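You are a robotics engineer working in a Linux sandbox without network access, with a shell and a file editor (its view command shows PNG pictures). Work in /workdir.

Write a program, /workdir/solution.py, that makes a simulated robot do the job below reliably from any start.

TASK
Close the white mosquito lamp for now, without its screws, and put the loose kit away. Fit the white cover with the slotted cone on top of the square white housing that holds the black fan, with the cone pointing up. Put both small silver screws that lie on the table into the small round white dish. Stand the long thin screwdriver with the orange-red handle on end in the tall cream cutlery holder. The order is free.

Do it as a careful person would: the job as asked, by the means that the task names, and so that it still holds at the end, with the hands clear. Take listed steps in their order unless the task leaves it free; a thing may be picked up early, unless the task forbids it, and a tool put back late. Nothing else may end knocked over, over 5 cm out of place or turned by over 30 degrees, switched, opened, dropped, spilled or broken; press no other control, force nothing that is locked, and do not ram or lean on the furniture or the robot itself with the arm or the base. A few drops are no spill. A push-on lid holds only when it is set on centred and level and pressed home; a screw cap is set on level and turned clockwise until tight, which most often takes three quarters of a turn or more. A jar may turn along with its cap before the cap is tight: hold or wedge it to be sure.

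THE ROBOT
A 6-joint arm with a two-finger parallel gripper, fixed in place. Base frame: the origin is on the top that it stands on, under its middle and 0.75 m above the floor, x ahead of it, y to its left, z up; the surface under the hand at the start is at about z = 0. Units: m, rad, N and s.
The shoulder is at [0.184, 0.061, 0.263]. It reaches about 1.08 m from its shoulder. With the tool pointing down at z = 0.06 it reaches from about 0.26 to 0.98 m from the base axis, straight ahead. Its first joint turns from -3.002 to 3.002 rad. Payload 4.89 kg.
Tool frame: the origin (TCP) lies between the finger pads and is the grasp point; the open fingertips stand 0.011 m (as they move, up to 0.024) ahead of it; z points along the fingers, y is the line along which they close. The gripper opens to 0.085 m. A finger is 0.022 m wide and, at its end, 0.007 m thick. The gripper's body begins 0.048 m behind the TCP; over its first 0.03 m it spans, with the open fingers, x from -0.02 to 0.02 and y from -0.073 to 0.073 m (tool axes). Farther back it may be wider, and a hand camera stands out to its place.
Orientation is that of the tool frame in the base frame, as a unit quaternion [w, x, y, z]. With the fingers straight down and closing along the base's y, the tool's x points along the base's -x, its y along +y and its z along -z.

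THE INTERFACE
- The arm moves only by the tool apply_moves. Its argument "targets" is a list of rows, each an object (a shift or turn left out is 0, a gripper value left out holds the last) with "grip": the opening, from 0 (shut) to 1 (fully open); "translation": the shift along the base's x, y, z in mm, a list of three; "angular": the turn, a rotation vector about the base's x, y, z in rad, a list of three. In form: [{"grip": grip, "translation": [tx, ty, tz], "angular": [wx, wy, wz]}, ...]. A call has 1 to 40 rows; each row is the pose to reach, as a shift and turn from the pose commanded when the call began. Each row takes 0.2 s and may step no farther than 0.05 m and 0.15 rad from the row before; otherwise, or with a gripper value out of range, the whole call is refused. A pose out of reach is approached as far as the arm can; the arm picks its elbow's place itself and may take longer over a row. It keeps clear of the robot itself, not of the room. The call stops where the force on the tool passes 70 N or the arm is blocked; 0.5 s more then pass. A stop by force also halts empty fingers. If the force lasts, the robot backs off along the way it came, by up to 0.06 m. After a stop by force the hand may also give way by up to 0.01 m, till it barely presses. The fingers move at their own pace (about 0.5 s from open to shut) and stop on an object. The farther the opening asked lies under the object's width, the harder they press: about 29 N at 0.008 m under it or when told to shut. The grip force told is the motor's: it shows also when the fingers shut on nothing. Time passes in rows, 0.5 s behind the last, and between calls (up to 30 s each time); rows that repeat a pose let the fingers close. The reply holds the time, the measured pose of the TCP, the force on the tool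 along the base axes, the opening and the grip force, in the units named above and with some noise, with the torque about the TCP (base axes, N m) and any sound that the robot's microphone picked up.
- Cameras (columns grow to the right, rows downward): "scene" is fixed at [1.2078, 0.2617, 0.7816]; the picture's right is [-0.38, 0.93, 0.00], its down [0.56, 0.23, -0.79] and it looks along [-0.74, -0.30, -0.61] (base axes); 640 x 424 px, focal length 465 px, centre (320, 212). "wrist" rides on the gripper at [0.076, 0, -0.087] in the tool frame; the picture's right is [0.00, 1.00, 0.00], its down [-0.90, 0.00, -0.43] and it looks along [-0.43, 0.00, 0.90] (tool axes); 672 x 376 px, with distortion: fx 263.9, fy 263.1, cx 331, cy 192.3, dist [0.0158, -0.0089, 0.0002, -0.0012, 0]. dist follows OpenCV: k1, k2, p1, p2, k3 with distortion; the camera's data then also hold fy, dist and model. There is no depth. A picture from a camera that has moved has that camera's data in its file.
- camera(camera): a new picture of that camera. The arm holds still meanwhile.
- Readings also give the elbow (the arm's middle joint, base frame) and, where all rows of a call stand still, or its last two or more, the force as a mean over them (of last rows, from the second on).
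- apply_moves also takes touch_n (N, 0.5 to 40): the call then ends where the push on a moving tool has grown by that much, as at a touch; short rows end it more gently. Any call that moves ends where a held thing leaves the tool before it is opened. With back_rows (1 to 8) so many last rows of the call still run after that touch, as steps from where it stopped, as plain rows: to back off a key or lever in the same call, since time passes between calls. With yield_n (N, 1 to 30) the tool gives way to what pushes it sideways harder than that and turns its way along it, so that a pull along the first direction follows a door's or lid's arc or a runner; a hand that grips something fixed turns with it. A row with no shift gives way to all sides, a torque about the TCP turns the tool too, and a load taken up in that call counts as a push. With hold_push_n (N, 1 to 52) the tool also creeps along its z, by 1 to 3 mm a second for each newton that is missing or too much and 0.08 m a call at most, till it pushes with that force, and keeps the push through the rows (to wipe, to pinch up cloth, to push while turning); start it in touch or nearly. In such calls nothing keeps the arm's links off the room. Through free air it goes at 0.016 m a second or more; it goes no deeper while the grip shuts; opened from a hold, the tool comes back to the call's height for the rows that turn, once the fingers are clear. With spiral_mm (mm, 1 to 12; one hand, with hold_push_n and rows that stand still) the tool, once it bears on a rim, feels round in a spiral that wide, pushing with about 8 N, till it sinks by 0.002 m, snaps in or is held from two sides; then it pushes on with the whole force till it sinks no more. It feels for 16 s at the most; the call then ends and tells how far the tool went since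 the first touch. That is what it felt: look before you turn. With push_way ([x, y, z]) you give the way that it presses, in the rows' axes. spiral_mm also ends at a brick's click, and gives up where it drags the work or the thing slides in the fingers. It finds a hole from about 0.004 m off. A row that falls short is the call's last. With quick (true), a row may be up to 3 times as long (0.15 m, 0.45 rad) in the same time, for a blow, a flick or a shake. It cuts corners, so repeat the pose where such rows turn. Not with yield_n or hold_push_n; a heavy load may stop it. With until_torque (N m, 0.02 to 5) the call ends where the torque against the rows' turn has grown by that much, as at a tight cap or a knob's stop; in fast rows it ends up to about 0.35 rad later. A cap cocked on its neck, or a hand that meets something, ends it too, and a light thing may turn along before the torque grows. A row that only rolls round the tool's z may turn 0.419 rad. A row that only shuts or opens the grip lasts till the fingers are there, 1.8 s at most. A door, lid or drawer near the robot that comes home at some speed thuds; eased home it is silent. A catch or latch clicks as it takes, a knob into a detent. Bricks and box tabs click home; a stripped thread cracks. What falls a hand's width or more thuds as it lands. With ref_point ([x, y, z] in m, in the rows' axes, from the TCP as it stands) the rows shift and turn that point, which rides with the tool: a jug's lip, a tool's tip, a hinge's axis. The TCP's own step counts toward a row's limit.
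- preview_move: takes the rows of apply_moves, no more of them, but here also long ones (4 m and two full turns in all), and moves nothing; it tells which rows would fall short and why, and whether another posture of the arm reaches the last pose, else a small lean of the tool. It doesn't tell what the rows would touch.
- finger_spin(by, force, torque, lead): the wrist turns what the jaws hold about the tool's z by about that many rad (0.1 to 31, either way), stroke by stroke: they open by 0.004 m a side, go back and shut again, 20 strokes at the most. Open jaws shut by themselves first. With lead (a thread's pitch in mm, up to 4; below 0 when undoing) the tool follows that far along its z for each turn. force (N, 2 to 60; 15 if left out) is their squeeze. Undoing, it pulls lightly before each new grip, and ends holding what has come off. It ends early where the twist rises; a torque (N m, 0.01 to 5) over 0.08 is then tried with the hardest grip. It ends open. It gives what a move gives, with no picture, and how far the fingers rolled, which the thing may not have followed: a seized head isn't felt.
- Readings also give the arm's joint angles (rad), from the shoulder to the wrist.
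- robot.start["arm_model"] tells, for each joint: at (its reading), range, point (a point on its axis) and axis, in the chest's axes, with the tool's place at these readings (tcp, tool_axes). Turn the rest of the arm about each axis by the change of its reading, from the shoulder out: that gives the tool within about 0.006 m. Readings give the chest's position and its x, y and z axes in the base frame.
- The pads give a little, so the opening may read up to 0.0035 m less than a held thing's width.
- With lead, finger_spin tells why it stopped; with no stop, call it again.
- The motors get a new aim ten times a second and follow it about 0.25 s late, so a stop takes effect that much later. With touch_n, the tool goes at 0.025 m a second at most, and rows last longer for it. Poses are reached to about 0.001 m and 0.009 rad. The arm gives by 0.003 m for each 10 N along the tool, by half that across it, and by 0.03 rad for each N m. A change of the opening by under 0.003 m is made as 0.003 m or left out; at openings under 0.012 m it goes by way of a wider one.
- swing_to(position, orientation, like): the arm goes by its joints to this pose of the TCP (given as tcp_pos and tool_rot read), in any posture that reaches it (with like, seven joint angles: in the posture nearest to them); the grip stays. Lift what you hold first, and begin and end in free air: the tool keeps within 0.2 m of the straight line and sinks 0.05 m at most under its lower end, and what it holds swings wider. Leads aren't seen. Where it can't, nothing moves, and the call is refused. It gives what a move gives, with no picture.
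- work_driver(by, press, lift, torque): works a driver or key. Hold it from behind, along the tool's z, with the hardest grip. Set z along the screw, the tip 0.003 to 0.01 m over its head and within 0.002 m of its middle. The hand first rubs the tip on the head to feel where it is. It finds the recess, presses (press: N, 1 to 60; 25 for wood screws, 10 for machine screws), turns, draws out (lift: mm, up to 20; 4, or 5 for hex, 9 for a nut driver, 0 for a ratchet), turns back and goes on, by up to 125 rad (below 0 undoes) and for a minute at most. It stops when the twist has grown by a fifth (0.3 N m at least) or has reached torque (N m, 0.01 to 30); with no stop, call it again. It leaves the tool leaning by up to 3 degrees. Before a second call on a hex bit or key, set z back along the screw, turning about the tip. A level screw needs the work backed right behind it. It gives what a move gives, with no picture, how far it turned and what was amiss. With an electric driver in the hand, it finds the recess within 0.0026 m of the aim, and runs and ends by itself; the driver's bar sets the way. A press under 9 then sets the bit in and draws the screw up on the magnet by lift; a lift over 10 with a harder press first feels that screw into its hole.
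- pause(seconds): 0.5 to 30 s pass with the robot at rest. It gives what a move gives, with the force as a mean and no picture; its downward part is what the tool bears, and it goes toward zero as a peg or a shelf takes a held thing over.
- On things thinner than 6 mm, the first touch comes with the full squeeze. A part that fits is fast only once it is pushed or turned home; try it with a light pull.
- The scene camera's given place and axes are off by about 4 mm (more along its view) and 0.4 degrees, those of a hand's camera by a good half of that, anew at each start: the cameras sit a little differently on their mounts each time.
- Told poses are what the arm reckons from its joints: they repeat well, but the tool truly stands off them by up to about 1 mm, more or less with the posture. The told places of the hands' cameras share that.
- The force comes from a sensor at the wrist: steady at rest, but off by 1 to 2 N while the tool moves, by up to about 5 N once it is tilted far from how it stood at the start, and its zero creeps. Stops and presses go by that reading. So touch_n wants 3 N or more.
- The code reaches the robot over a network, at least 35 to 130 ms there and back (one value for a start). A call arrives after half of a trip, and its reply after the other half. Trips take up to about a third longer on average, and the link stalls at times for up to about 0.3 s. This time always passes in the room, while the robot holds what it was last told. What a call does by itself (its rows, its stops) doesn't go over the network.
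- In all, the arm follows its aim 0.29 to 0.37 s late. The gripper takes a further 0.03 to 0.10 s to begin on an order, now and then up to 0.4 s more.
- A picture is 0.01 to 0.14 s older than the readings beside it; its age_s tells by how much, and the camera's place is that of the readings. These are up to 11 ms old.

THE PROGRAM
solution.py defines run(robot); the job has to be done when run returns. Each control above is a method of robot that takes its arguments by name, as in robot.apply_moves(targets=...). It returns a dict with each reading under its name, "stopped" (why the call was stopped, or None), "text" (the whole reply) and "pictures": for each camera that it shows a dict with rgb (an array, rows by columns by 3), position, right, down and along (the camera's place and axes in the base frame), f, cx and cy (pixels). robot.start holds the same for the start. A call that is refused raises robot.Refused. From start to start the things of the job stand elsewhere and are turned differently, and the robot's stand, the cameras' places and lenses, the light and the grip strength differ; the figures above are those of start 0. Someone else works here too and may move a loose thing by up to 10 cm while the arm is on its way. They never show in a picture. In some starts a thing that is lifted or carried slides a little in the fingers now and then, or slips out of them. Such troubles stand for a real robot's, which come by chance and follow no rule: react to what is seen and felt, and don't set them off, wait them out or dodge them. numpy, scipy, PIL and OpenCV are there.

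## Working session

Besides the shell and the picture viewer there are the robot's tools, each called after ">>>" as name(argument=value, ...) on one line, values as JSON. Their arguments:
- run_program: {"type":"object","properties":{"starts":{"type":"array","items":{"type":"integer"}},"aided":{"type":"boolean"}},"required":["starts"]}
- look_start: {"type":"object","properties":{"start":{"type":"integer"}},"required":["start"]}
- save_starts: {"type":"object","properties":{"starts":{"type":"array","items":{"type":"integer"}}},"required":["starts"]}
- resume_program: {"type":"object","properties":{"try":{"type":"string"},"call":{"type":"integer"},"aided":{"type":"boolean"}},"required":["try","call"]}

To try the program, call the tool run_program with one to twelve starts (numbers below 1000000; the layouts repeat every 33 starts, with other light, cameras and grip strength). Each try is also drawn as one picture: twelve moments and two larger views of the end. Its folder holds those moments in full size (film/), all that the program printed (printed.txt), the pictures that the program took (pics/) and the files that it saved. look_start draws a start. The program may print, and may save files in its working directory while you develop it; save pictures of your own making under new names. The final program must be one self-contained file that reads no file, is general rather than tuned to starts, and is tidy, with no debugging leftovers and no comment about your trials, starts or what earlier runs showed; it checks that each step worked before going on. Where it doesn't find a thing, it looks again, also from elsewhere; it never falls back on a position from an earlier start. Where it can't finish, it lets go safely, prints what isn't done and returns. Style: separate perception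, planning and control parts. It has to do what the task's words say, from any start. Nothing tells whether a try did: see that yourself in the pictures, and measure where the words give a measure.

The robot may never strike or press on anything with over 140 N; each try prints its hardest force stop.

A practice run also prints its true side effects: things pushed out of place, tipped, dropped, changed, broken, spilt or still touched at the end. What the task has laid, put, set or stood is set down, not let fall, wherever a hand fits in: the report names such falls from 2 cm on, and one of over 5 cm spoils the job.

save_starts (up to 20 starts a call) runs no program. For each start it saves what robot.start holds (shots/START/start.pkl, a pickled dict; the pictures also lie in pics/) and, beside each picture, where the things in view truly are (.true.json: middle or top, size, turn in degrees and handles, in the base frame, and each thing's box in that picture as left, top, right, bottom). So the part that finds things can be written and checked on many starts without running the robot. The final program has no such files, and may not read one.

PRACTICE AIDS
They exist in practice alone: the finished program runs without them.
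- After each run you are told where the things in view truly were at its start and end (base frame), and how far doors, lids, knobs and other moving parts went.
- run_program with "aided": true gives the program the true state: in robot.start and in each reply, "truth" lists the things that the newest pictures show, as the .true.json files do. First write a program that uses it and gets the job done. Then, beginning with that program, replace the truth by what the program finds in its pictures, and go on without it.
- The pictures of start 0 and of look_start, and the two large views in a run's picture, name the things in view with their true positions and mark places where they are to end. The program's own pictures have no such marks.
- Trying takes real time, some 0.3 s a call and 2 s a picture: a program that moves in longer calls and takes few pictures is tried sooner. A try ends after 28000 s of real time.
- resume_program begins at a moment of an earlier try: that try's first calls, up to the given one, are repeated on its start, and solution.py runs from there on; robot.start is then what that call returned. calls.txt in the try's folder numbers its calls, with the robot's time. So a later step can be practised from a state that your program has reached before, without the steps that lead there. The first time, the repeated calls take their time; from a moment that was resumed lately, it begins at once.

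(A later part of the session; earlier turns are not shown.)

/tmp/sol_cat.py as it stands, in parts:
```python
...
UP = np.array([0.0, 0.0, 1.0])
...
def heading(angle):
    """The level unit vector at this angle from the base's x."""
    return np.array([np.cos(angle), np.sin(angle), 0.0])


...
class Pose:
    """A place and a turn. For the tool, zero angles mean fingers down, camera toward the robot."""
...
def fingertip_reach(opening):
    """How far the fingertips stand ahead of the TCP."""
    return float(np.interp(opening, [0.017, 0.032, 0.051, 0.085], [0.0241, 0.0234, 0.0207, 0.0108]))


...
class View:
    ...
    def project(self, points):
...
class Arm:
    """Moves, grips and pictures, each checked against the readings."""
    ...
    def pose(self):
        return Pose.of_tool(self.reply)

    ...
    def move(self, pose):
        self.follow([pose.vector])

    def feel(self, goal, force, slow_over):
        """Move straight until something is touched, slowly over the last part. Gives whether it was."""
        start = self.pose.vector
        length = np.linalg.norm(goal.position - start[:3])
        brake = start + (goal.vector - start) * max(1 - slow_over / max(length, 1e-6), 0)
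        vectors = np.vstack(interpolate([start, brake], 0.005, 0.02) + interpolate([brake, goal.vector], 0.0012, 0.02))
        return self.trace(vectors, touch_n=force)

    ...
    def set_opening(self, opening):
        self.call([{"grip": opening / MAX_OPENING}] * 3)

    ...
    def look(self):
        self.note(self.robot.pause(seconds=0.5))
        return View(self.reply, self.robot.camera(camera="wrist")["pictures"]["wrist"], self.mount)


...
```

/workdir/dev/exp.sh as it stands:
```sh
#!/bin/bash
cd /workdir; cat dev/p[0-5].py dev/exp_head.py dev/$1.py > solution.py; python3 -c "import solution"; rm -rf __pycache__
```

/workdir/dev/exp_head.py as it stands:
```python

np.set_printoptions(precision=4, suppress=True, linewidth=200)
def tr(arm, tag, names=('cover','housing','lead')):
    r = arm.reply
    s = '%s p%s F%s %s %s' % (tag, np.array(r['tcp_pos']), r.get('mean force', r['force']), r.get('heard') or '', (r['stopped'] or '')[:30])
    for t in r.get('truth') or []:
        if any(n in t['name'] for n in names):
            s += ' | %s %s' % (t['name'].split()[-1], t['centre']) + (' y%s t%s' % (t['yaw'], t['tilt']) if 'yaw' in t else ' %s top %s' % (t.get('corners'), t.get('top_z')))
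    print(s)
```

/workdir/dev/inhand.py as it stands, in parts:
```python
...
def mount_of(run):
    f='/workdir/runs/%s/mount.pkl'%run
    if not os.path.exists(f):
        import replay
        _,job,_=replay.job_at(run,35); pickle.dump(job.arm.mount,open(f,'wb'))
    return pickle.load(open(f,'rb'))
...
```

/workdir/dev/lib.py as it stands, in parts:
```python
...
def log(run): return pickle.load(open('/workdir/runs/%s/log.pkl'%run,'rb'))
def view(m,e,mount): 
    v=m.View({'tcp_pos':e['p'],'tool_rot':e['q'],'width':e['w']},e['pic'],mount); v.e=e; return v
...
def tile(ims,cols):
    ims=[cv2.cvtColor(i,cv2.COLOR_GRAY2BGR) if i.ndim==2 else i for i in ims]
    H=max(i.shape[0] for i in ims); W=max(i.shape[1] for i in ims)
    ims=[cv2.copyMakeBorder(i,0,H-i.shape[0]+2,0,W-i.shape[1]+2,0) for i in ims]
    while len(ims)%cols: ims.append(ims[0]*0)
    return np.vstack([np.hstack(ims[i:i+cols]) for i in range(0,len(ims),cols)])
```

```bash
cd /workdir && cat runs/017_start2/printed.txt | head -60; python3 dev/show.py 017_start2 put_screws 70 +screw | cut -c1-200
```

```text
Done: stand the screwdriver in the cutlery holder
  something is in the way
  something is in the way
  something is in the way
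  something is in the way
  something is in the way
  something is in the way
  something is in the way
NOT done: put both screws into the dish (something is in the way)
  the cover did not stay on the housing
  the cover is not seen in the hand
  the cover has moved
  the fingers did not close on it
  the housing was not found
  the housing was not found
  the arm did not get where it was sent
NOT done: fit the cover on the housing (the arm did not get where it was sent)
The hand could not withdraw: the arm did not get where it was sent
60 look_in/go  688.8 299.3 64.5 -0 0 w54 F-0.8   |580 -108 2 y90 t86 |650 -108 2 y90 t86 |565 45 113 y81 t169 |625 -46 11 y-64 t90
62 look_in/look cam 688.8 299.1 64.6 -0 0 w54 F-0.7   |565 45 113 y81 t169 |625 -46 11 y-64 t90
63 lying_s/go  612.6 -94.1 85.7 23 0 w54 F-0.4   |565 45 113 y81 t169 |625 -46 11 y-64 t90
65 lying_s/look cam 612.6 -93.9 85.6 23 0 w54 F-0.5   |580 -108 2 y90 t86 |650 -108 2 y90 t86 |565 45 113 y81 t169 |625 -46 11 y-64 t90
66 carry_s/go  612.6 -93.9 85.6 23 0 w17 F-0.5   |580 -108 2 y90 t86 |650 -108 2 y90 t86 |565 45 113 y81 t169 |625 -46 11 y-64 t90
67 carry_s/go  577.3 -108.8 53.9 9 0 w17 F-0.5   |580 -108 2 y90 t86 |650 -108 2 y90 t86 |565 45 113 y81 t169 |625 -46 11 y-64 t90
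68 carry_s/touch_d/feel  578.2 -108.7 24.2 9 0 w17 F-0.5  the force on the tool  |580 -108 2 y90 t86 |650 -108 2 y90 t86 |565 45 113 y81 t169 |625 -46 11 y-64 t90
69 carry_s/take/grasp  578.2 -108.7 24.3 9 0 w5 F-0.3   |580 -108 2 y89 t86 |650 -108 2 y90 t86 |565 45 113 y81 t169 |625 -46 11 y-64 t90
70 carry_s/take  578.5 -108.8 54.1 9 0 w5 F-1.0   |580 -108 32 y89 t86 |650 -108 2 y90 t86 |565 45 113 y81 t169 |625 -46 11 y-64 t90
71 carry_s/lay_scr/go  653.8 8.2 68.3 118 -0 w5 F-0.5   |653 10 46 y-162 t86 |650 -108 2 y90 t86 |565 45 113 y81 t169 |625 -46 11 y-64 t90
72 carry_s/lay_scr/go  632.8 307.5 67.8 146 0 w5 F-1.1   |631 309 46 y-134 t86 |650 -108 2 y90 t86 |565 45 113 y81 t169
74 carry_s/lay_scr/look cam 632.9 307.6 67.9 146 0 w5 F-1.1   |631 309 46 y-134 t86 |565 45 113 y81 t169 |625 -46 11 y-64 t90
75 y_s/lay_scr/touch_d/feel  632.4 307.6 28.1 146 0 w5 F0.1  the force on the tool  |631 309 6 y-134 t86 |565 45 113 y81 t169 |625 -46 11 y-64 t90
76 carry_s/lay_scr  632.6 307.5 29.2 146 0 w5 F-0.7   |631 309 7 y-134 t86 |565 45 113 y81 t169 |625 -46 11 y-64 t90
77 s/lay_scr/let_go/release  632.6 307.5 29.2 146 0 w13 F-0.8   |631 309 6 y-132 t86 |565 45 113 y81 t169 |625 -46 11 y-64 t90
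78 carry_s/lay_scr/let_go  632.5 307.5 69.1 146 0 w13 F-1.1   |631 309 6 y-132 t86 |565 45 113 y81 t169 |625 -46 11 y-64 t90
79 look_in/go  600.8 326.1 64.4 146 0 w13 F-0.8   |631 309 6 y-132 t86 |565 45 113 y81 t169 |625 -46 11 y-64 t90
80 look_in/go  600.9 326.1 64.3 146 0 w54 F-0.7   |631 309 6 y-132 t86 |565 45 113 y81 t169 |625 -46 11 y-64 t90
82 look_in/look cam 600.9 326.1 64.3 146 0 w54 F-0.7   |631 309 6 y-132 t86 |565 45 113 y81 t169 |625 -46 11 y-64 t90
83 look_in/go  608.2 294.4 97.7 -3 -0 w54 F-0.3   |631 309 6 y-132 t86 |565 45 113 y81 t169 |625 -46 11 y-64 t90
84 look_in/go  615.4 267.9 96.8 -128 -0 w54 F-1.1   |631 309 6 y-132 t86 |565 45 113 y81 t169 |625 -46 11 y-64 t90
86 look_in/look cam 615.5 267.9 96.8 -128 -0 w54 F-1.0   |631 309 6 y-132 t86 |565 45 113 y81 t169 |625 -46 11 y-64 t90
87 look_in/go  647.0 314.8 143.1 23 0 w54 F-0.8   |631 309 6 y-132 t86 |565 45 113 y81 t169 |625 -46 11 y-64 t90
88 look_in/go  655.1 325.8 143.1 60 -0 w54 F-1.2   |631 309 6 y-132 t86 |565 45 113 y81 t169 |625 -46 11 y-64 t90
90 look_in/look cam 655.1 325.8 143.1 60 0 w54 F-1.0   |631 309 6 y-132 t86 |565 45 113 y81 t169 |625 -46 11 y-64 t90
91 lying_s/go  687.0 -108.8 84.5 0 -0 w54 F-0.6   |631 309 6 y-132 t86 |565 45 113 y81 t169 |625 -46 11 y-64 t90
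93 lying_s/look cam 687.0 -108.8 84.7 0 -0 w54 F-0.7   |650 -108 2 y90 t86 |565 45 113 y81 t169 |625 -46 11 y-64 t90
94 carry_s/go  687.0 -108.8 84.6 0 -0 w16 F-0.7   |650 -108 2 y90 t86 |565 45 113 y81 t169 |625 -46 11 y-64 t90
95 carry_s/go  647.6 -108.7 54.3 9 0 w16 F-0.6   |650 -108 2 y90 t86 |565 45 113 y81 t169 |625 -46 11 y-64 t90
96 carry_s/touch_d/feel  647.8 -109.6 24.2 9 0 w16 F-0.4  the force on the tool  |650 -108 2 y90 t86 |565 45 113 y81 t169 |625 -46 11 y-64 t90
97 carry_s/take/grasp  647.8 -109.6 24.2 9 0 w5 F-0.7   |650 -109 2 y85 t85 |565 45 113 y81 t169 |625 -46 11 y-64 t90
98 carry_s/take  647.4 -109.5 54.1 9 0 w5 F-1.2   |650 -109 32 y85 t85 |565 45 113 y81 t169 |625 -46 11 y-64 t90
99 carry_s/lay_scr/go  668.4 225.3 68.0 98 -0 w5 F-0.6   |668 228 46 y174 t85 |565 45 113 y81 t169 |625 -46 11 y-64 t90
100 carry_s/lay_scr/go  647.7 292.4 67.7 98 0 w5 F-1.4   |647 295 46 y173 t84 |565 45 113 y81 t169 |625 -46 11 y-64 t90
102 carry_s/lay_scr/look cam 647.8 292.2 67.8 98 0 w5 F-1.1   |631 309 6 y-132 t86 |648 295 46 y173 t84 |565 45 113 y81 t169 |625 -46 11 y-64 t90
103 y_s/lay_scr/touch_d/feel  647.9 292.2 33.4 98 0 w5 F0.4  the force on the tool  |631 309 7 y-125 t89 |648 295 12 y173 t84 |565 45 113 y81 t169 |625 -46 11 y-64 t90
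104 carry_s/lay_scr/touch_d  648.0 292.4 67.7 98 0 w5 F-1.6   |631 309 6 y-132 t86 |648 295 46 y173 t84 |565 45 113 y81 t169 |625 -46 11 y-64 t90
105 recover/go  668.1 -39.5 63.3 71 -0 w5 F-0.8   |631 309 6 y-132 t86 |670 -37 42 y148 t85 |565 45 113 y81 t169 |625 -46 11 y-64 t90
106 recover/go  648.6 -109.8 54.5 10 0 w5 F-0.7   |631 309 6 y-132 t86 |651 -110 33 y86 t84 |565 45 113 y81 t169 |625 -46 11 y-64 t90
107 recover/feel  648.7 -109.9 24.1 10 0 w5 F-0.2  the force on the tool  |631 309 6 y-132 t86 |651 -109 2 y86 t85 |565 45 113 y81 t169 |625 -46 11 y-64 t90
108 recover/let_go/release  648.7 -109.9 24.2 10 0 w17 F-0.4   |631 309 6 y-132 t86 |651 -109 2 y89 t86 |565 45 113 y81 t169 |625 -46 11 y-64 t90
109 recover/let_go  648.4 -109.6 54.4 10 0 w17 F-1.2   |631 309 6 y-132 t86 |651 -109 2 y89 t86 |565 45 113 y81 t169 |625 -46 11 y-64 t90
110 look_in/go  686.7 307.5 64.3 9 0 w17 F-1.1   |631 309 6 y-132 t86 |651 -109 2 y89 t86 |565 45 113 y81 t169 |625 -46 11 y-64 t90
111 look_in/go  686.8 307.4 64.3 9 0 w54 F-1.0   |631 309 6 y-132 t86 |651 -109 2 y89 t86 |565 45 113 y81 t169 |625 -46 11 y-64 t90
113 look_in/look cam 686.8 307.4 64.3 9 0 w54 F-1.0   |631 309 6 y-132 t86 |565 45 113 y81 t169 |625 -46 11 y-64 t90
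114 lying_s/go  686.1 -108.5 85.4 0 -0 w54 F-0.7   |631 309 6 y-132 t86 |565 45 113 y81 t169 |625 -46 11 y-64 t90
116 lying_s/look cam 686.1 -108.6 85.4 0 -0 w54 F-0.7   |651 -109 2 y89 t86 |565 45 113 y81 t169 |625 -46 11 y-64 t90
117 carry_s/go  686.1 -108.6 85.4 0 -0 w17 F-0.7   |651 -109 2 y89 t86 |565 45 113 y81 t169 |625 -46 11 y-64 t90
118 carry_s/go  648.6 -110.0 53.8 8 -0 w17 F-0.5   |651 -109 2 y89 t86 |565 45 113 y81 t169 |625 -46 11 y-64 t90
119 carry_s/touch_d/feel  648.4 -110.2 24.3 8 -0 w17 F-0.4  the force on the tool  |651 -109 2 y89 t86 |565 45 113 y81 t169 |625 -46 11 y-64 t90
120 carry_s/take/grasp  648.5 -110.2 24.4 8 0 w5 F-0.7   |651 -110 2 y87 t86 |565 45 113 y81 t169 |625 -46 11 y-64 t90
121 carry_s/take  648.2 -110.2 53.8 8 0 w5 F-0.8   |651 -110 32 y87 t85 |565 45 113 y81 t169 |625 -46 11 y-64 t90
122 carry_s/lay_scr/go  668.3 223.7 68.7 97 -0 w5 F-1.1   |668 227 47 y177 t86 |565 45 113 y81 t169 |625 -46 11 y-64 t90
123 carry_s/lay_scr/go  647.1 292.7 68.3 98 0 w5 F-0.6   |647 296 46 y177 t86 |565 45 113 y81 t169 |625 -46 11 y-64 t90
125 carry_s/lay_scr/look cam 647.2 292.5 68.3 98 0 w5 F-1.1   |631 309 6 y-132 t86 |647 296 46 y177 t86 |565 45 113 y81 t169 |625 -46 11 y-64 t90
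126 y_s/lay_scr/touch_d/feel  647.4 292.3 33.6 98 0 w5 F-0.2  the force on the tool  |631 309 6 y-128 t88 |647 296 11 y177 t86 |565 45 113 y81 t169 |625 -46 11 y-64 t90
127 carry_s/lay_scr/touch_d  647.3 292.6 67.8 98 0 w5 F-1.1   |631 309 6 y-132 t86 |647 296 46 y177 t86 |565 45 113 y81 t169 |625 -46 11 y-64 t90
128 recover/go  669.4 -39.7 64.4 71 0 w5 F-0.6   |631 309 6 y-132 t86 |670 -37 42 y150 t86 |565 45 113 y81 t169 |625 -46 11 y-64 t90
129 recover/go  647.8 -110.0 54.4 8 0 w5 F-0.7   |631 309 6 y-132 t86 |651 -109 32 y87 t86 |565 45 113 y81 t169 |625 -46 11 y-64 t90
```

```bash
cd /workdir && python3 dev/show.py 017_start2 close_lamp 200 +cover +housing | cut -c1-170 | head -120
```

```text
248 locate/go  661.7 -360.5 121.7 -0 0 w17 F-0.5   |630 -360 27 y90 t0 |612 -218 40 y87 t0
249 locate/go  661.7 -360.3 121.7 -0 0 w54 F-0.4   |630 -360 27 y90 t0 |612 -218 40 y87 t0
251 locate/look cam 661.7 -360.3 121.7 -0 0 w54 F-0.5   |630 -360 27 y90 t0 |612 -218 40 y87 t0
252 pick_co/go  630.2 -360.7 100.9 0 -0 w54 F-0.4   |630 -360 27 y90 t0 |612 -218 40 y87 t0
254 pick_co/check_p/look cam 630.2 -360.3 100.6 0 -0 w54 F-0.5   |630 -360 27 y90 t0 |612 -218 40 y87 t0
255 pick_co/touch_d/feel  630.0 -360.5 71.1 0 -0 w54 F-0.5   |630 -360 27 y90 t0 |612 -218 40 y87 t0
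257 pick_co/check_p/look cam 630.0 -360.5 71.2 0 -0 w54 F-0.5   |630 -360 27 y90 t0 |612 -218 40 y87 t0
258 pick_co/take/grasp  630.5 -360.7 72.3 0 -0 w30 F1.4   |630 -360 27 y90 t0 |612 -218 40 y87 t0
259 pick_co/take  630.1 -360.5 101.5 0 -0 w30 F-1.3   |630 -360 56 y90 t0 |612 -218 40 y87 t0
260 seat_co/go  605.3 -353.8 174.8 -3 0 w30 F-0.6   |605 -353 130 y87 t0 |612 -218 40 y87 t0
262 seat_co/look cam 605.3 -353.7 174.7 -3 0 w30 F-0.6   |605 -353 130 y87 t0 |612 -218 40 y87 t0
263 seat_co/press_h/go  586.4 -195.0 193.3 -3 -0 w30 F-1.0   |586 -194 148 y87 t1 |612 -218 40 y87 t0
264 seat_co/press_h/weight  586.4 -195.1 193.3 -3 -0 w30 F-0.8   |586 -194 148 y87 t1 |612 -218 40 y87 t0
265 seat_co/press_h/feel  586.5 -194.6 170.4 -3 0 w30 F-0.7   |586 -194 125 y87 t0 |612 -218 40 y87 t0
266 seat_co/press_h/feel  608.8 -218.5 170.4 -3 0 w33 F-0.6   |608 -218 125 y87 t0 |612 -218 40 y87 t0
267 seat_co/press_h/feel  608.7 -219.3 157.1 -3 -0 w33 F-0.3   |609 -219 112 y87 t0 |612 -218 40 y87 t0
268 seat_co/press_h/feel_fo  611.3 -219.3 146.5 -3 -1 w33 F5.3  it sank and bears aga snap |611 -219 101 y87 t0 |611 -219 40 y87 t0
269 seat_co/press_h  611.2 -219.0 149.0 -3 -1 w33 F-2.8   |611 -219 104 y87 t0 |611 -219 42 y87 t0
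270 seat_co/press_h/weight  611.3 -219.1 149.0 -3 -1 w33 F-2.8   |611 -219 104 y87 t0 |611 -219 42 y87 t0
271 seat_co/press_h/feel  611.4 -219.3 146.6 -3 -1 w33 F-0.5  the force on the tool  |611 -219 101 y87 t0 |611 -219 40 y87 t0
272 seat_co/let_go/release  611.4 -219.3 146.6 -3 -1 w54 F-0.5  pop |609 -219 103 y91 t2 |611 -219 40 y87 t0
273 seat_co/let_go  611.3 -219.1 176.8 -3 -1 w54 F-0.7   |609 -219 103 y91 t2 |611 -219 40 y87 t0
274 locate/go  641.1 -220.2 207.2 -3 0 w54 F-0.2   |609 -219 103 y91 t2 |611 -219 40 y87 t0
276 locate/look cam 641.2 -220.2 207.2 -3 0 w54 F-0.4   |609 -219 103 y91 t2 |611 -219 40 y87 t0
277 locate/go  640.6 -220.3 199.6 -0 -0 w54 F-0.5   |609 -219 103 y91 t2 |611 -219 40 y87 t0
279 locate/look cam 640.6 -220.3 199.6 -0 -0 w54 F-0.3   |609 -219 103 y91 t2 |611 -219 40 y87 t0
280 pick_co/go  609.1 -228.0 177.4 -0 -0 w54 F-0.2   |609 -219 103 y91 t2 |611 -219 40 y87 t0
282 pick_co/check_p/look cam 609.3 -227.9 177.6 -0 -0 w54 F-0.3   |609 -219 103 y91 t2 |611 -219 40 y87 t0
283 pick_co/touch_d/feel  609.8 -228.1 147.9 -0 0 w54 F-0.7   |609 -219 103 y91 t2 |611 -219 40 y87 t0
285 pick_co/check_p/look cam 609.8 -228.1 147.9 -0 0 w54 F-0.7   |609 -219 103 y91 t2 |611 -219 40 y87 t0
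286 pick_co/take/grasp  609.8 -228.4 148.4 -0 0 w33 F1.0   |610 -228 104 y88 t2 |610 -225 40 y86 t0
287 pick_co/take  609.8 -228.3 177.8 -0 0 w33 F-0.8   |610 -228 134 y88 t1 |610 -225 40 y86 t0
288 seat_co/go  605.5 -353.8 175.1 -3 -1 w33 F-1.0   |606 -359 131 y85 t8 |610 -225 40 y86 t0
290 seat_co/look cam 605.6 -353.7 175.2 -3 -1 w33 F-0.9   |606 -359 131 y85 t8 |610 -225 40 y86 t0
291 recover/go  609.6 -228.4 178.9 -0 0 w33 F-0.9   |610 -228 134 y88 t1 |610 -225 40 y86 t0
292 recover/feel  610.1 -228.6 149.3 -0 0 w33 F0.3  the force on the tool  |610 -228 105 y88 t1 |610 -225 40 y86 t0
293 recover/let_go/release  610.1 -228.6 149.3 -0 0 w45 F-0.2   |610 -227 103 y88 t2 |610 -225 40 y86 t0
294 recover/let_go  609.4 -228.5 178.8 -0 0 w45 F-0.4   |610 -227 103 y88 t2 |610 -225 40 y86 t0
295 survey/go  375.7 -382.3 343.0 -51 -0 w45 F-0.3   |610 -227 103 y88 t2 |610 -225 40 y86 t0
326 survey/look cam 450.6 -472.1 315.2 -50 34 w85 F0.0   |610 -227 103 y88 t2 |610 -225 40 y86 t0
327 locate/go  450.6 -472.1 315.2 -50 34 w54 F-0.1   |610 -227 103 y88 t2 |610 -225 40 y86 t0
328 locate/go  641.2 -227.6 198.1 -0 0 w54 F-0.6   |610 -227 103 y88 t2 |610 -225 40 y86 t0
330 locate/look cam 641.1 -227.7 198.1 -0 0 w54 F-0.6   |610 -227 103 y88 t2 |610 -225 40 y86 t0
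331 pick_co/go  608.9 -221.2 180.3 -0 0 w54 F-0.4   |610 -227 103 y88 t2 |610 -225 40 y86 t0
333 pick_co/check_p/look cam 608.9 -221.1 180.2 -0 0 w54 F-0.6   |610 -227 103 y88 t2 |610 -225 40 y86 t0
334 locate/go  641.9 -226.6 201.7 -0 0 w54 F-1.0   |610 -227 103 y88 t2 |610 -225 40 y86 t0
336 locate/look cam 641.8 -226.7 201.8 -0 0 w54 F-0.9   |610 -227 103 y88 t2 |610 -225 40 y86 t0
337 pick_co/go  615.6 -225.6 180.9 -0 -0 w54 F-0.3   |610 -227 103 y88 t2 |610 -225 40 y86 t0
339 pick_co/check_p/look cam 615.6 -225.5 180.8 -0 -0 w54 F-0.3   |610 -227 103 y88 t2 |610 -225 40 y86 t0
340 pick_co/touch_d/feel  616.1 -225.8 151.1 0 -0 w54 F-0.3   |610 -227 103 y88 t2 |610 -225 40 y86 t0
342 pick_co/check_p/look cam 616.1 -225.7 151.1 0 -0 w54 F-0.3   |610 -227 103 y88 t2 |610 -225 40 y86 t0
343 pick_co/take/grasp  615.7 -225.6 152.9 0 0 w17 F3.7  snap |610 -225 101 y86 t0 |610 -225 40 y86 t0
344 pick_co/take/grasp  615.5 -225.5 153.4 0 0 w54 F-0.5  pop |612 -226 102 y86 t1 |611 -225 40 y86 t0
345 locate/go  641.7 -227.1 199.2 -0 -0 w54 F0.0   |612 -226 102 y86 t1 |611 -225 40 y86 t0
347 locate/look cam 641.7 -227.2 199.3 -0 -0 w54 F-0.1   |612 -226 102 y86 t1 |611 -225 40 y86 t0
348 pick_co/go  612.0 -226.0 174.9 0 -0 w54 F-0.3   |612 -226 102 y86 t1 |611 -225 40 y86 t0
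350 pick_co/check_p/look cam 612.1 -226.0 175.0 0 -0 w54 F-0.3   |612 -226 102 y86 t1 |611 -225 40 y86 t0
351 pick_co/touch_d/feel  611.4 -226.9 144.7 -0 -0 w54 F-0.1   |612 -226 102 y86 t1 |611 -225 40 y86 t0
353 pick_co/check_p/look cam 611.5 -227.0 144.7 -0 -0 w54 F-0.2   |612 -226 102 y86 t1 |611 -225 40 y86 t0
354 pick_co/take/grasp  611.8 -227.2 145.9 -0 0 w33 F2.0  snap |612 -227 102 y85 t0 |612 -227 40 y85 t0
355 pick_co/take  611.7 -227.0 174.7 -0 0 w33 F-3.2   |612 -227 130 y85 t0 |612 -226 69 y85 t0
356 seat_co/go  614.1 -354.0 174.6 1 -0 w33 F-2.8   |615 -354 130 y87 t0 |615 -354 69 y87 t1
358 seat_co/look cam 614.1 -354.0 174.6 1 -0 w33 F-2.7   |615 -354 130 y87 t0 |615 -354 69 y87 t1
359 seat_co/locate/go  632.5 -218.3 242.7 1 -0 w33 F-2.5   |633 -218 198 y87 t1 |632 -217 137 y87 t0
361 seat_co/locate/look cam 632.5 -218.4 242.6 1 -0 w33 F-2.6   |633 -218 198 y87 t1 |632 -217 137 y87 t0
362 seat_co/locate/go  612.2 -211.4 305.8 87 -0 w33 F-2.5   |613 -211 261 y172 t0 |613 -211 200 y172 t0
364 seat_co/locate/look cam 612.2 -211.4 305.8 87 -0 w33 F-2.7   |613 -211 261 y172 t0 |613 -211 200 y172 t0
365 seat_co/locate/go  611.7 -210.5 363.5 -26 -0 w33 F-2.7   |612 -210 319 y60 t0 |612 -210 257 y60 t0
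366 seat_co/locate/go  610.6 -206.9 392.0 -85 0 w33 F-2.3   |611 -206 347 y1 t1 |612 -206 286 y1 t0
368 seat_co/locate/look cam 610.6 -206.9 392.0 -85 0 w33 F-2.5   |611 -206 347 y1 t1 |612 -206 286 y1 t0
369 recover/go  612.0 -226.8 176.2 -1 -0 w33 F-2.3   |612 -226 132 y85 t0 |612 -226 70 y85 t0
370 recover/feel  611.6 -226.8 146.3 -1 -0 w33 F-2.5  the force on the tool  |612 -227 102 y85 t0 |612 -227 40 y85 t0
371 recover/let_go/release  611.6 -226.8 146.3 -1 -0 w44 F-0.6  pop |612 -227 102 y86 t1 |612 -227 40 y85 t0
372 recover/let_go  611.4 -226.5 176.3 -1 -0 w44 F-0.5   |612 -227 102 y86 t1 |612 -227 40 y85 t0
373 survey/go  442.2 -315.8 362.6 -39 -0 w44 F-0.6   |612 -227 102 y86 t1 |612 -227 40 y85 t0
398 survey/look cam 532.9 -390.4 335.3 -39 34 w85 F0.4   |612 -227 102 y86 t1 |612 -227 40 y85 t0
399 locate/go  532.9 -390.4 335.3 -39 34 w54 F0.4   |612 -227 102 y86 t1 |612 -227 40 y85 t0
400 locate/go  643.9 -227.6 196.7 -0 0 w54 F-0.4   |612 -227 102 y86 t1 |612 -227 40 y85 t0
402 locate/look cam 643.9 -227.8 196.7 -0 0 w54 F-0.5   |612 -227 102 y86 t1 |612 -227 40 y85 t0
403 pick_co/go  611.8 -226.4 174.7 0 -0 w54 F-0.5   |612 -227 102 y86 t1 |612 -227 40 y85 t0
405 pick_co/check_p/look cam 611.8 -226.3 174.6 0 -0 w54 F-0.3   |612 -227 102 y86 t1 |612 -227 40 y85 t0
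406 pick_co/touch_d/feel  612.2 -225.9 144.7 -0 0 w54 F-0.3   |612 -227 102 y86 t1 |612 -227 40 y85 t0
408 pick_co/check_p/look cam 612.2 -226.0 144.7 -0 0 w54 F-0.4   |612 -227 102 y86 t1 |612 -227 40 y85 t0
409 pick_co/take/grasp  612.3 -225.9 145.9 -0 0 w33 F1.5  snap |613 -226 101 y85 t0 |613 -226 40 y84 t0
410 pick_co/take  612.1 -225.8 174.2 -0 0 w33 F-3.0   |612 -225 130 y85 t0 |612 -225 69 y84 t0
411 seat_co/go  615.5 -353.6 174.9 1 0 w33 F-2.2   |616 -353 131 y87 t1 |615 -351 69 y86 t1
413 seat_co/look cam 615.6 -353.5 175.3 1 0 w33 F-2.1   |616 -353 131 y87 t1 |615 -351 70 y86 t1
414 seat_co/locate/go  632.9 -218.5 243.4 1 0 w33 F-2.6   |633 -218 199 y87 t1 |632 -218 138 y86 t1
416 seat_co/locate/look cam 632.7 -218.8 243.0 1 0 w33 F-2.8   |633 -218 199 y87 t1 |632 -218 137 y86 t1
417 seat_co/locate/go  612.2 -211.4 305.4 87 -0 w33 F-2.8   |612 -211 261 y173 t1 |612 -212 200 y172 t0
419 seat_co/locate/look cam 612.3 -211.4 305.4 87 -0 w33 F-2.6   |613 -211 261 y173 t1 |612 -212 200 y172 t0
420 seat_co/locate/go  611.6 -209.8 363.4 -25 -0 w33 F-2.4   |612 -209 319 y60 t1 |611 -209 258 y59 t1
421 seat_co/locate/go  610.3 -206.7 392.7 -84 0 w33 F-2.6   |611 -206 348 y1 t1 |611 -205 287 y0 t1
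423 seat_co/locate/look cam 610.3 -206.7 392.7 -84 0 w33 F-2.4   |611 -206 348 y1 t1 |611 -205 287 y0 t1
424 recover/go  612.4 -226.6 175.8 -0 0 w33 F-1.9   |612 -226 131 y85 t1 |611 -226 70 y84 t1
425 recover/feel  612.7 -226.0 146.6 -0 0 w33 F-2.1  the force on the tool  |612 -226 102 y85 t1 |611 -225 41 y84 t1
426 recover/let_go/release  612.7 -226.0 146.7 -0 0 w45 F-0.4  pop |611 -225 102 y83 t1 |611 -225 40 y83 t0
427 recover/let_go  612.5 -225.8 177.0 -0 0 w45 F-0.8   |611 -225 102 y83 t1 |611 -225 40 y83 t0
428 survey/go  375.7 -382.0 342.8 -50 -0 w45 F-0.7   |611 -225 102 y83 t1 |611 -225 40 y83 t0
```

```bash
cd /workdir && cat dev/lib.py dev/inhand.py dev/e4.py; python3 - <<'E'
import sys; sys.path.insert(0,'dev')
from lib import *
L=log('017_start2')
ims=[L[i]['pic']['rgb'] for i in (251,257,262,276)]
from PIL import Image
Image.fromarray(np.vstack([np.hstack(ims[:2]),np.hstack(ims[2:])])).save('dev/m1.png')
print(L[258]['text']); print(L[272]['text'])
E
```

```text
import pickle,numpy as np,cv2,os,types,sys
def load(parts=('p0','p1')):
    m=types.ModuleType('sol'); sys.modules['sol']=m
    src=''.join(open('/workdir/dev/%s.py'%p).read() for p in parts)
    open('/tmp/sol_cat.py','w').write(src)
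    exec(compile(src,'/tmp/sol_cat.py','exec'),m.__dict__); return m
S007=(1,3,5,7,9,13,15,20,22,24)
def log(run): return pickle.load(open('/workdir/runs/%s/log.pkl'%run,'rb'))
def view(m,e,mount): 
    v=m.View({'tcp_pos':e['p'],'tool_rot':e['q'],'width':e['w']},e['pic'],mount); v.e=e; return v
def truth(es,name):
    return [t for e in es for t in (e['truth'] or []) if name in t['name']]
def u8(a): return np.clip(np.nan_to_num(a),0,255).astype('u1')
def tile(ims,cols):
    ims=[cv2.cvtColor(i,cv2.COLOR_GRAY2BGR) if i.ndim==2 else i for i in ims]
    H=max(i.shape[0] for i in ims); W=max(i.shape[1] for i in ims)
    ims=[cv2.copyMakeBorder(i,0,H-i.shape[0]+2,0,W-i.shape[1]+2,0) for i in ims]
    while len(ims)%cols: ims.append(ims[0]*0)
    return np.vstack([np.hstack(ims[i:i+cols]) for i in range(0,len(ims),cols)])
import sys; sys.path.insert(0,'/workdir/dev')
from lib import *
np.set_printoptions(precision=4,suppress=True,linewidth=200)
m=load(('p0','p1','p2','p3','p4','p5'))
def mount_of(run):
    f='/workdir/runs/%s/mount.pkl'%run
    if not os.path.exists(f):
        import replay
        _,job,_=replay.job_at(run,35); pickle.dump(job.arm.mount,open(f,'wb'))
    return pickle.load(open(f,'rb'))
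def true_cover(e):
    t=truth([e],'cone cover')[0]; return m.Pose(np.array(t['centre'])+[0,0,0.0084-0.0275],np.radians(t['yaw']))
def draw(v,outline,pose,im,col):
    for u in v.project(pose.to_base(outline.points(120)[0])): cv2.circle(im,(int(round(u[0]*8)),int(round(u[1]*8))),5,col,-1,cv2.LINE_AA,3)
def run(robot):
    arm = Arm(robot); arm.least_width = 0.026
    arm.look()
    seat = Pose(np.array([0.6114, -0.2187, 0.1458]), np.radians(-37.7))
    d = heading(np.radians(132)) * 0.033; H = 0.008
    arm.move(seat.shifted(d + 0.025 * UP))
    arm.feel(seat.shifted(d + H * UP), 3.0, 0.006)
    arm.feel(seat.shifted(H * UP), 3.0, 0.05); tr(arm, 'swept')
    arm.feel(seat.shifted(-0.006 * UP), 12.0, 0.05); tr(arm, 'press', ('cover',))
    arm.move(seat.shifted(0.003 * UP)); arm.note(robot.pause(seconds=1.5)); tr(arm, 'pull', ())
    arm.feel(seat.shifted(-0.006 * UP), 6.0, 0.05); tr(arm, 'press', ('lead',))
    arm.release(0.054); tr(arm, 'release', ())
    arm.move(seat.shifted(0.06 * UP))
time: 553.3
tcp_pos: [0.6305, -0.3607, 0.0723]
tool_rot: [0.001, -0.001, 1.0, -0.001]
force: [0.3, 0.9, 1.6]
mean force: [0.16, 0.57, 1.38]
ft_torque: [-0.06, 0.1, 0.0]
width: 0.03
grasp_force: 37.3
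joint angles: [-0.764, 0.71, 0.0, 1.623, 2.337, 1.571, -0.764]
elbow: [0.2649, -0.187, 0.585]
joints allow a turn about the tool's z of: [3.665, -2.269]
chest position: [-0.0001, 0.0001, 0.2631]
chest axes: [[1.0, 0.0, 0.0001], [0.0, 1.0, 0.0], [-0.0001, 0.0, 1.0]]
time: 584.6
tcp_pos: [0.6114, -0.2193, 0.1466]
tool_rot: [0.007, 0.027, 1.0, 0.0]
force: [0.8, 0.2, -0.9]
mean force: [0.53, 0.15, -0.45]
ft_torque: [-0.04, 0.11, -0.01]
width: 0.0544
grasp_force: 0.0
joint angles: [-0.609, 0.442, 0.0, 1.855, 2.307, 1.564, -0.555]
elbow: [0.2129, -0.098, 0.647]
joints allow a turn about the tool's z of: [3.491, -2.443]
chest position: [-0.0001, 0.0001, 0.2631]
chest axes: [[1.0, 0.0, 0.0], [0.0, 1.0, 0.0], [0.0, 0.0, 1.0]]
heard: pop
```

View /workdir/dev/m1.png

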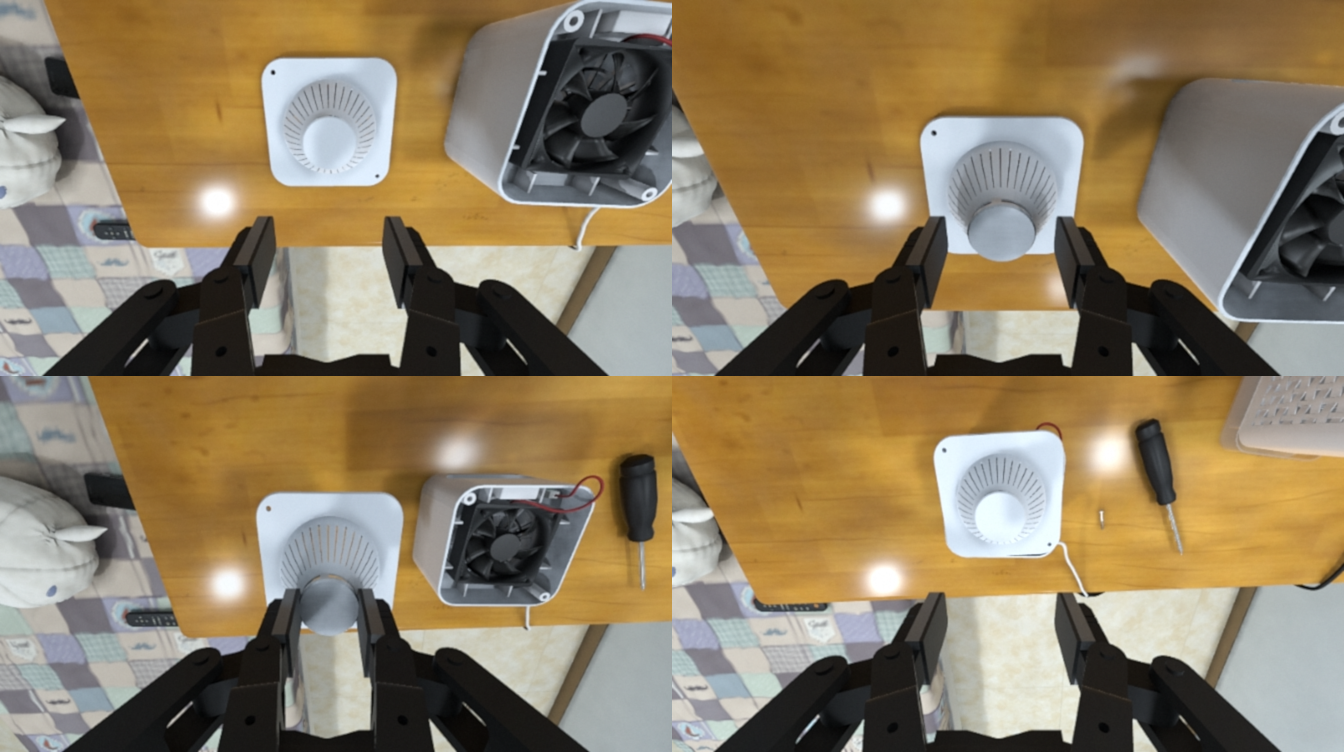

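```bash
cd /workdir && python3 - <<'E'
import sys; sys.path.insert(0,'dev')
from inhand import *
run='017_start2'
L=log(run); mo=mount_of(run)
print([t for t in L[262]['truth'] if 'lead' in t['name'] or 'rotor' in t['name'] or 'fan' in t['name']])
idx=[i for i,e in enumerate(L) if 'calib' in e['tag'] and e['call']=='camera']
print(idx)
ims=[]
for i in idx+[262]:
    v=view(m,L[i],mo); u=v.project(np.array([[0.585,-0.195,0.08]]))[0]
    im=L[i]['pic']['rgb']; x,y=int(u[0]),int(u[1])
    im=cv2.copyMakeBorder(im,200,200,200,200,0)[y+200-110:y+200+110,x+200-110:x+200+110]
    ims.append(cv2.resize(im,None,fx=2.5,fy=2.5,interpolation=cv2.INTER_CUBIC)[...,::-1])
cv2.imwrite('dev/m1.png',tile(ims,2))
E
```

```text
[{'name': 'fan rotor', 'centre': [0.611, -0.218, 0.066], 'moves': 'turns', 'axis': [0.0, 0.0, 1.0], 'pivot': [0.611, -0.218, 0.066], 'now': 5.0, 'shut_open': [0.0, 360.0]}, {'name': 'lamp fan', 'centre': [0.611, -0.218, 0.065], 'size': [0.065, 0.065, 0.018], 'yaw': 84.0, 'tilt': 0, 'foot_top_z': [0.056, 0.074]}, {'name': 'fan lead', 'centre': [0.573, -0.19, 0.078], 'corners': [[0.56, -0.178, 0.085], [0.576, -0.218, 0.069], [0.577, -0.218, 0.067], [0.574, -0.172, 0.082]], 'top_z': 0.087}]
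[27, 30, 33]
```

View /workdir/dev/m1.png

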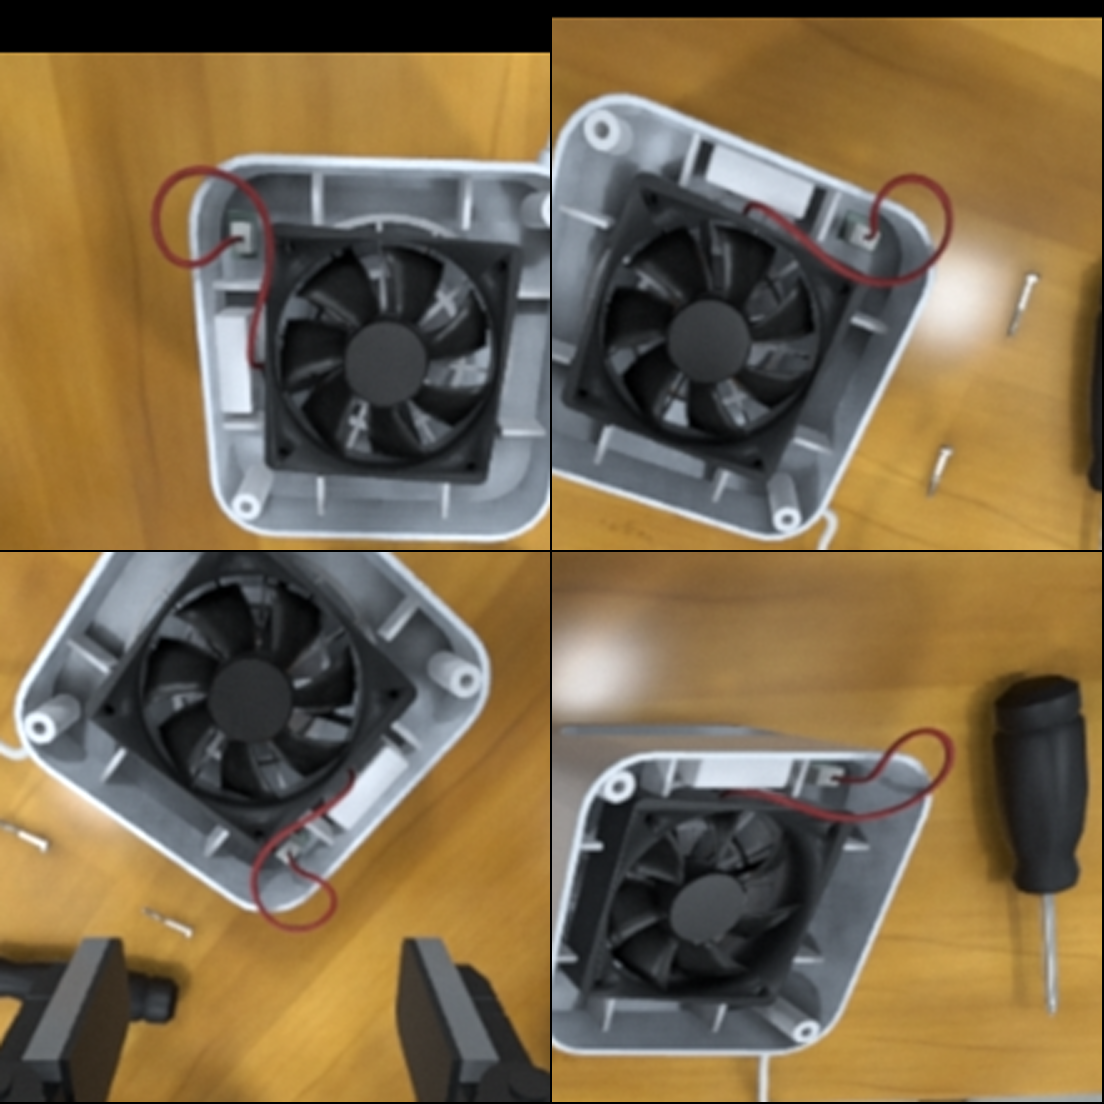

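```bash
cd /workdir
cat > dev/e5.py <<'E'
def run(robot):
    arm = Arm(robot)
    housing = Pose(np.array([0.6117, -0.2185, 0.0799]), np.radians(87))
    out = heading(np.radians(87 + 48))
    arm.move(Pose(arm.pose.position + 0.06 * UP, 0))
    arm.set_opening(0.0)
    yaw = np.radians(87 + 48 - 90)
    tip = lambda r, h: Pose(housing.position + r * out + (h + fingertip_reach(0)) * UP, yaw)
    arm.move(tip(0.088, 0.04)); arm.look(); tr(arm, 'above', ('lead', 'housing'))
    arm.feel(tip(0.088, 0.0015), 3.0, 0.004); tr(arm, 'down', ('lead',))
    for r in (0.06, 0.05, 0.04):
        arm.feel(tip(r, 0.0015), 3.0, 0.004); arm.look(); tr(arm, 'in %s' % r, ('lead',))
    arm.move(tip(0.04, 0.04)); arm.set_opening(0.054)
    arm.move(Pose(np.array([0.641, -0.2185, 0.19]), 0)); arm.look(); tr(arm, 'after', ('lead', 'housing'))
    print([t['now'] for t in arm.reply['truth'] if 'rotor' in t['name']])
    arm.move(Pose(np.array([0.630, -0.3605, 0.19]), 0))
    arm.move(Pose(np.array([0.630, -0.3605, 0.072]), 0))
    for ask in (0.030, 0.028, 0.026, 0.017):
        arm.set_opening(ask); print(ask, arm.width, arm.reply['grasp_force'], arm.reply['force'], arm.pose.position)
        arm.look(); print('   ', arm.width, arm.reply['grasp_force'])
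        arm.set_opening(0.054)
E
dev/exp.sh e5; sed -n 250,254p runs/017_start2/calls.txt
```

```text
250 543.0 s apply_moves
251 544.1 s pause
252 544.2 s camera
253 545.9 s apply_moves
254 547.0 s pause
```

>>> resume_program(try="017_start2", call=252, aided=true)

```text
start 2: the program ran to its end; ended at 593 s after 38 calls; force stops 0; side effects: none; picture: runs/018_start2/film.png
truly, at the start (base frame, m): slotted cone cover middle [0.63, -0.36, 0.027], turned 90.0 degrees; mosquito lamp housing middle [0.612, -0.218, 0.04], turned 87.0 degrees; small dish middle [0.64, 0.3, 0.011], turned 90.0 degrees; red screwdriver middle [0.641, 0.146, 0.006], turned 94.0 degrees; cutlery holder middle [0.543, 0.05, 0.11], turned 81.0 degrees; cook button middle [0.402, -0.364, 0.186], slid to -0.0 (shut 0.0, open 0.002); warm button middle [0.382, -0.386, 0.186], slid to -0.0 (shut 0.0, open 0.002); rice cooker lid middle [0.3, -0.279, 0.173], turned to 0.1 degrees (shut 0.0, open 88.0); rice cooker handle middle [0.284, -0.155, 0.13], turned to -0.0 degrees (shut 0.0, open 98.0); rice cooker middle [0.3, -0.275, 0.079], turned 97.0 degrees
truly, at the end (base frame, m): slotted cone cover middle [0.63, -0.36, 0.027], turned 90.0 degrees; mosquito lamp housing middle [0.612, -0.218, 0.04], turned 87.0 degrees; small dish middle [0.64, 0.3, 0.011], turned 90.0 degrees; red screwdriver middle [0.565, 0.045, 0.113], turned 81.0 degrees; cutlery holder middle [0.543, 0.05, 0.11], turned 81.0 degrees; fan rotor middle [0.611, -0.218, 0.066], turned to 5.2 degrees (shut 0.0, open 360.0); lamp fan middle [0.611, -0.218, 0.065], turned 84.0 degrees; fan lead middle [0.581, -0.196, 0.078]; cook button middle [0.402, -0.364, 0.186], slid to -0.0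 (shut 0.0, open 0.002); black screwdriver middle [0.625, -0.046, 0.011], turned -64.0 degrees; rice cooker middle [0.3, -0.275, 0.079], turned 97.0 degrees; rice cooker lid middle [0.3, -0.279, 0.173], turned to 0.1 degrees (shut 0.0, open 88.0); lamp cord middle [0.743, -0.119, -0.189]; rice cooker handle middle [0.284, -0.155, 0.13], turned to -0.0 degrees (shut 0.0, open 98.0); clear drip tray middle [0.543, 0.049, 0.013], turned 81.0 degrees
truly, parts that move: cook button slides from 0 (shut) to 2 (open) mm: -0 at the start, -0 to -0 on the way, -0 at the end; warm button slides from 0 (shut) to 2 (open) mm: -0 at the start, -0 to -0 on the way, -0 at the end; rice cooker lid turns from 0 (shut) to 88 (open) degrees: 0.1 at the start, 0.1 to 0.1 on the way, 0.1 at the end; rice cooker handle turns from 0 (shut) to 98 (open) degrees: -0 at the start, -0 to -0 on the way, -0 at the end; fan rotor turns from 0 (shut) to 360 (open) degrees: 5 at the start, 5 to 5.2 on the way, 5.2 at the end; hot air brush switch slides from 0 (shut) to 14 (open) mm: -0 at the start, -0 to -0 on the way, -0 at the end; power strip switch turns from -12 (shut) to 12 (open) degrees: 12 at the start, 12 to 12 on the way, 12 at the end; top left parts cabinet drawer slides from 0 (shut) to 109 (open) mm: 0 at the start, 0 to 0 on the way, 0 at the end
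above p[ 0.5499 -0.156   0.1437] F[0.43, -0.04, -0.63]   | housing [0.612, -0.218, 0.04] y87.0 t0 | lead [0.573, -0.19, 0.078] [[0.56, -0.178, 0.085], [0.576, -0.218, 0.069], [0.577, -0.218, 0.067], [0.574, -0.172, 0.082]] top 0.087
down p[ 0.5495 -0.1559  0.1061] F[0.4, 0.0, -0.4]   | lead [0.573, -0.19, 0.078] [[0.56, -0.178, 0.085], [0.576, -0.218, 0.069], [0.577, -0.218, 0.067], [0.574, -0.172, 0.082]] top 0.087
in 0.06 p[ 0.5688 -0.1759  0.1052] F[-0.03, 0.54, -0.51]   | lead [0.578, -0.194, 0.078] [[0.567, -0.195, 0.086], [0.577, -0.218, 0.067], [0.591, -0.183, 0.076], [0.577, -0.179, 0.083]] top 0.086
in 0.05 p[ 0.5769 -0.1834  0.1054] F[0.09, 0.06, -0.56]   | lead [0.582, -0.197, 0.077] [[0.574, -0.186, 0.068], [0.576, -0.218, 0.069], [0.577, -0.218, 0.067], [0.597, -0.186, 0.078]] top 0.085
in 0.04 p[ 0.5831 -0.1898  0.1057] F[0.4, 0.51, -0.24]   | lead [0.584, -0.199, 0.076] [[0.575, -0.218, 0.072], [0.577, -0.218, 0.067], [0.6, -0.189, 0.077], [0.574, -0.186, 0.068]] top 0.087
after p[ 0.6413 -0.2188  0.19  ] F[0.21, 0.47, -0.64]   | housing [0.612, -0.218, 0.04] y87.0 t0 | lead [0.581, -0.196, 0.078] [[0.574, -0.186, 0.068], [0.576, -0.218, 0.069], [0.577, -0.218, 0.067], [0.592, -0.183, 0.079]] top 0.089
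[5.2]
0.03 0.032 7.6 [0.6, 0.0, 1.1] [ 0.63   -0.3602  0.0718]
    0.032 7.2
0.028 0.0316 11.3 [0.4, -0.1, 1.0] [ 0.63   -0.3602  0.0722]
    0.0316 11.0
0.026 0.0308 18.4 [0.9, -0.2, -0.4] [ 0.6301 -0.3604  0.072 ]
    0.0308 18.8
0.017 0.03 37.8 [0.7, -0.6, 2.2] [ 0.6305 -0.3606  0.0722]
    0.03 37.3
```

```bash
cd /workdir && ls runs/018_start2/pics | tail -22; python3 - <<'E'
import cv2,glob,sys
sys.path.insert(0,'dev')
from lib import tile
f=sorted(glob.glob('runs/018_start2/pics/*wrist.png'))[-9:]
cv2.imwrite('dev/m1.png',tile([cv2.imread(x) for x in (f[0],f[3],f[4],f[5],f[6],f[8])],2))
E
```

```text
294_wrist.json
294_wrist.png
299_wrist.json
299_wrist.png
304_wrist.json
304_wrist.png
307_wrist.json
307_wrist.png
310_wrist.json
310_wrist.png
315_wrist.json
315_wrist.png
320_wrist.json
320_wrist.png
324_wrist.json
324_wrist.png
329_wrist.json
329_wrist.png
333_wrist.json
333_wrist.png
```

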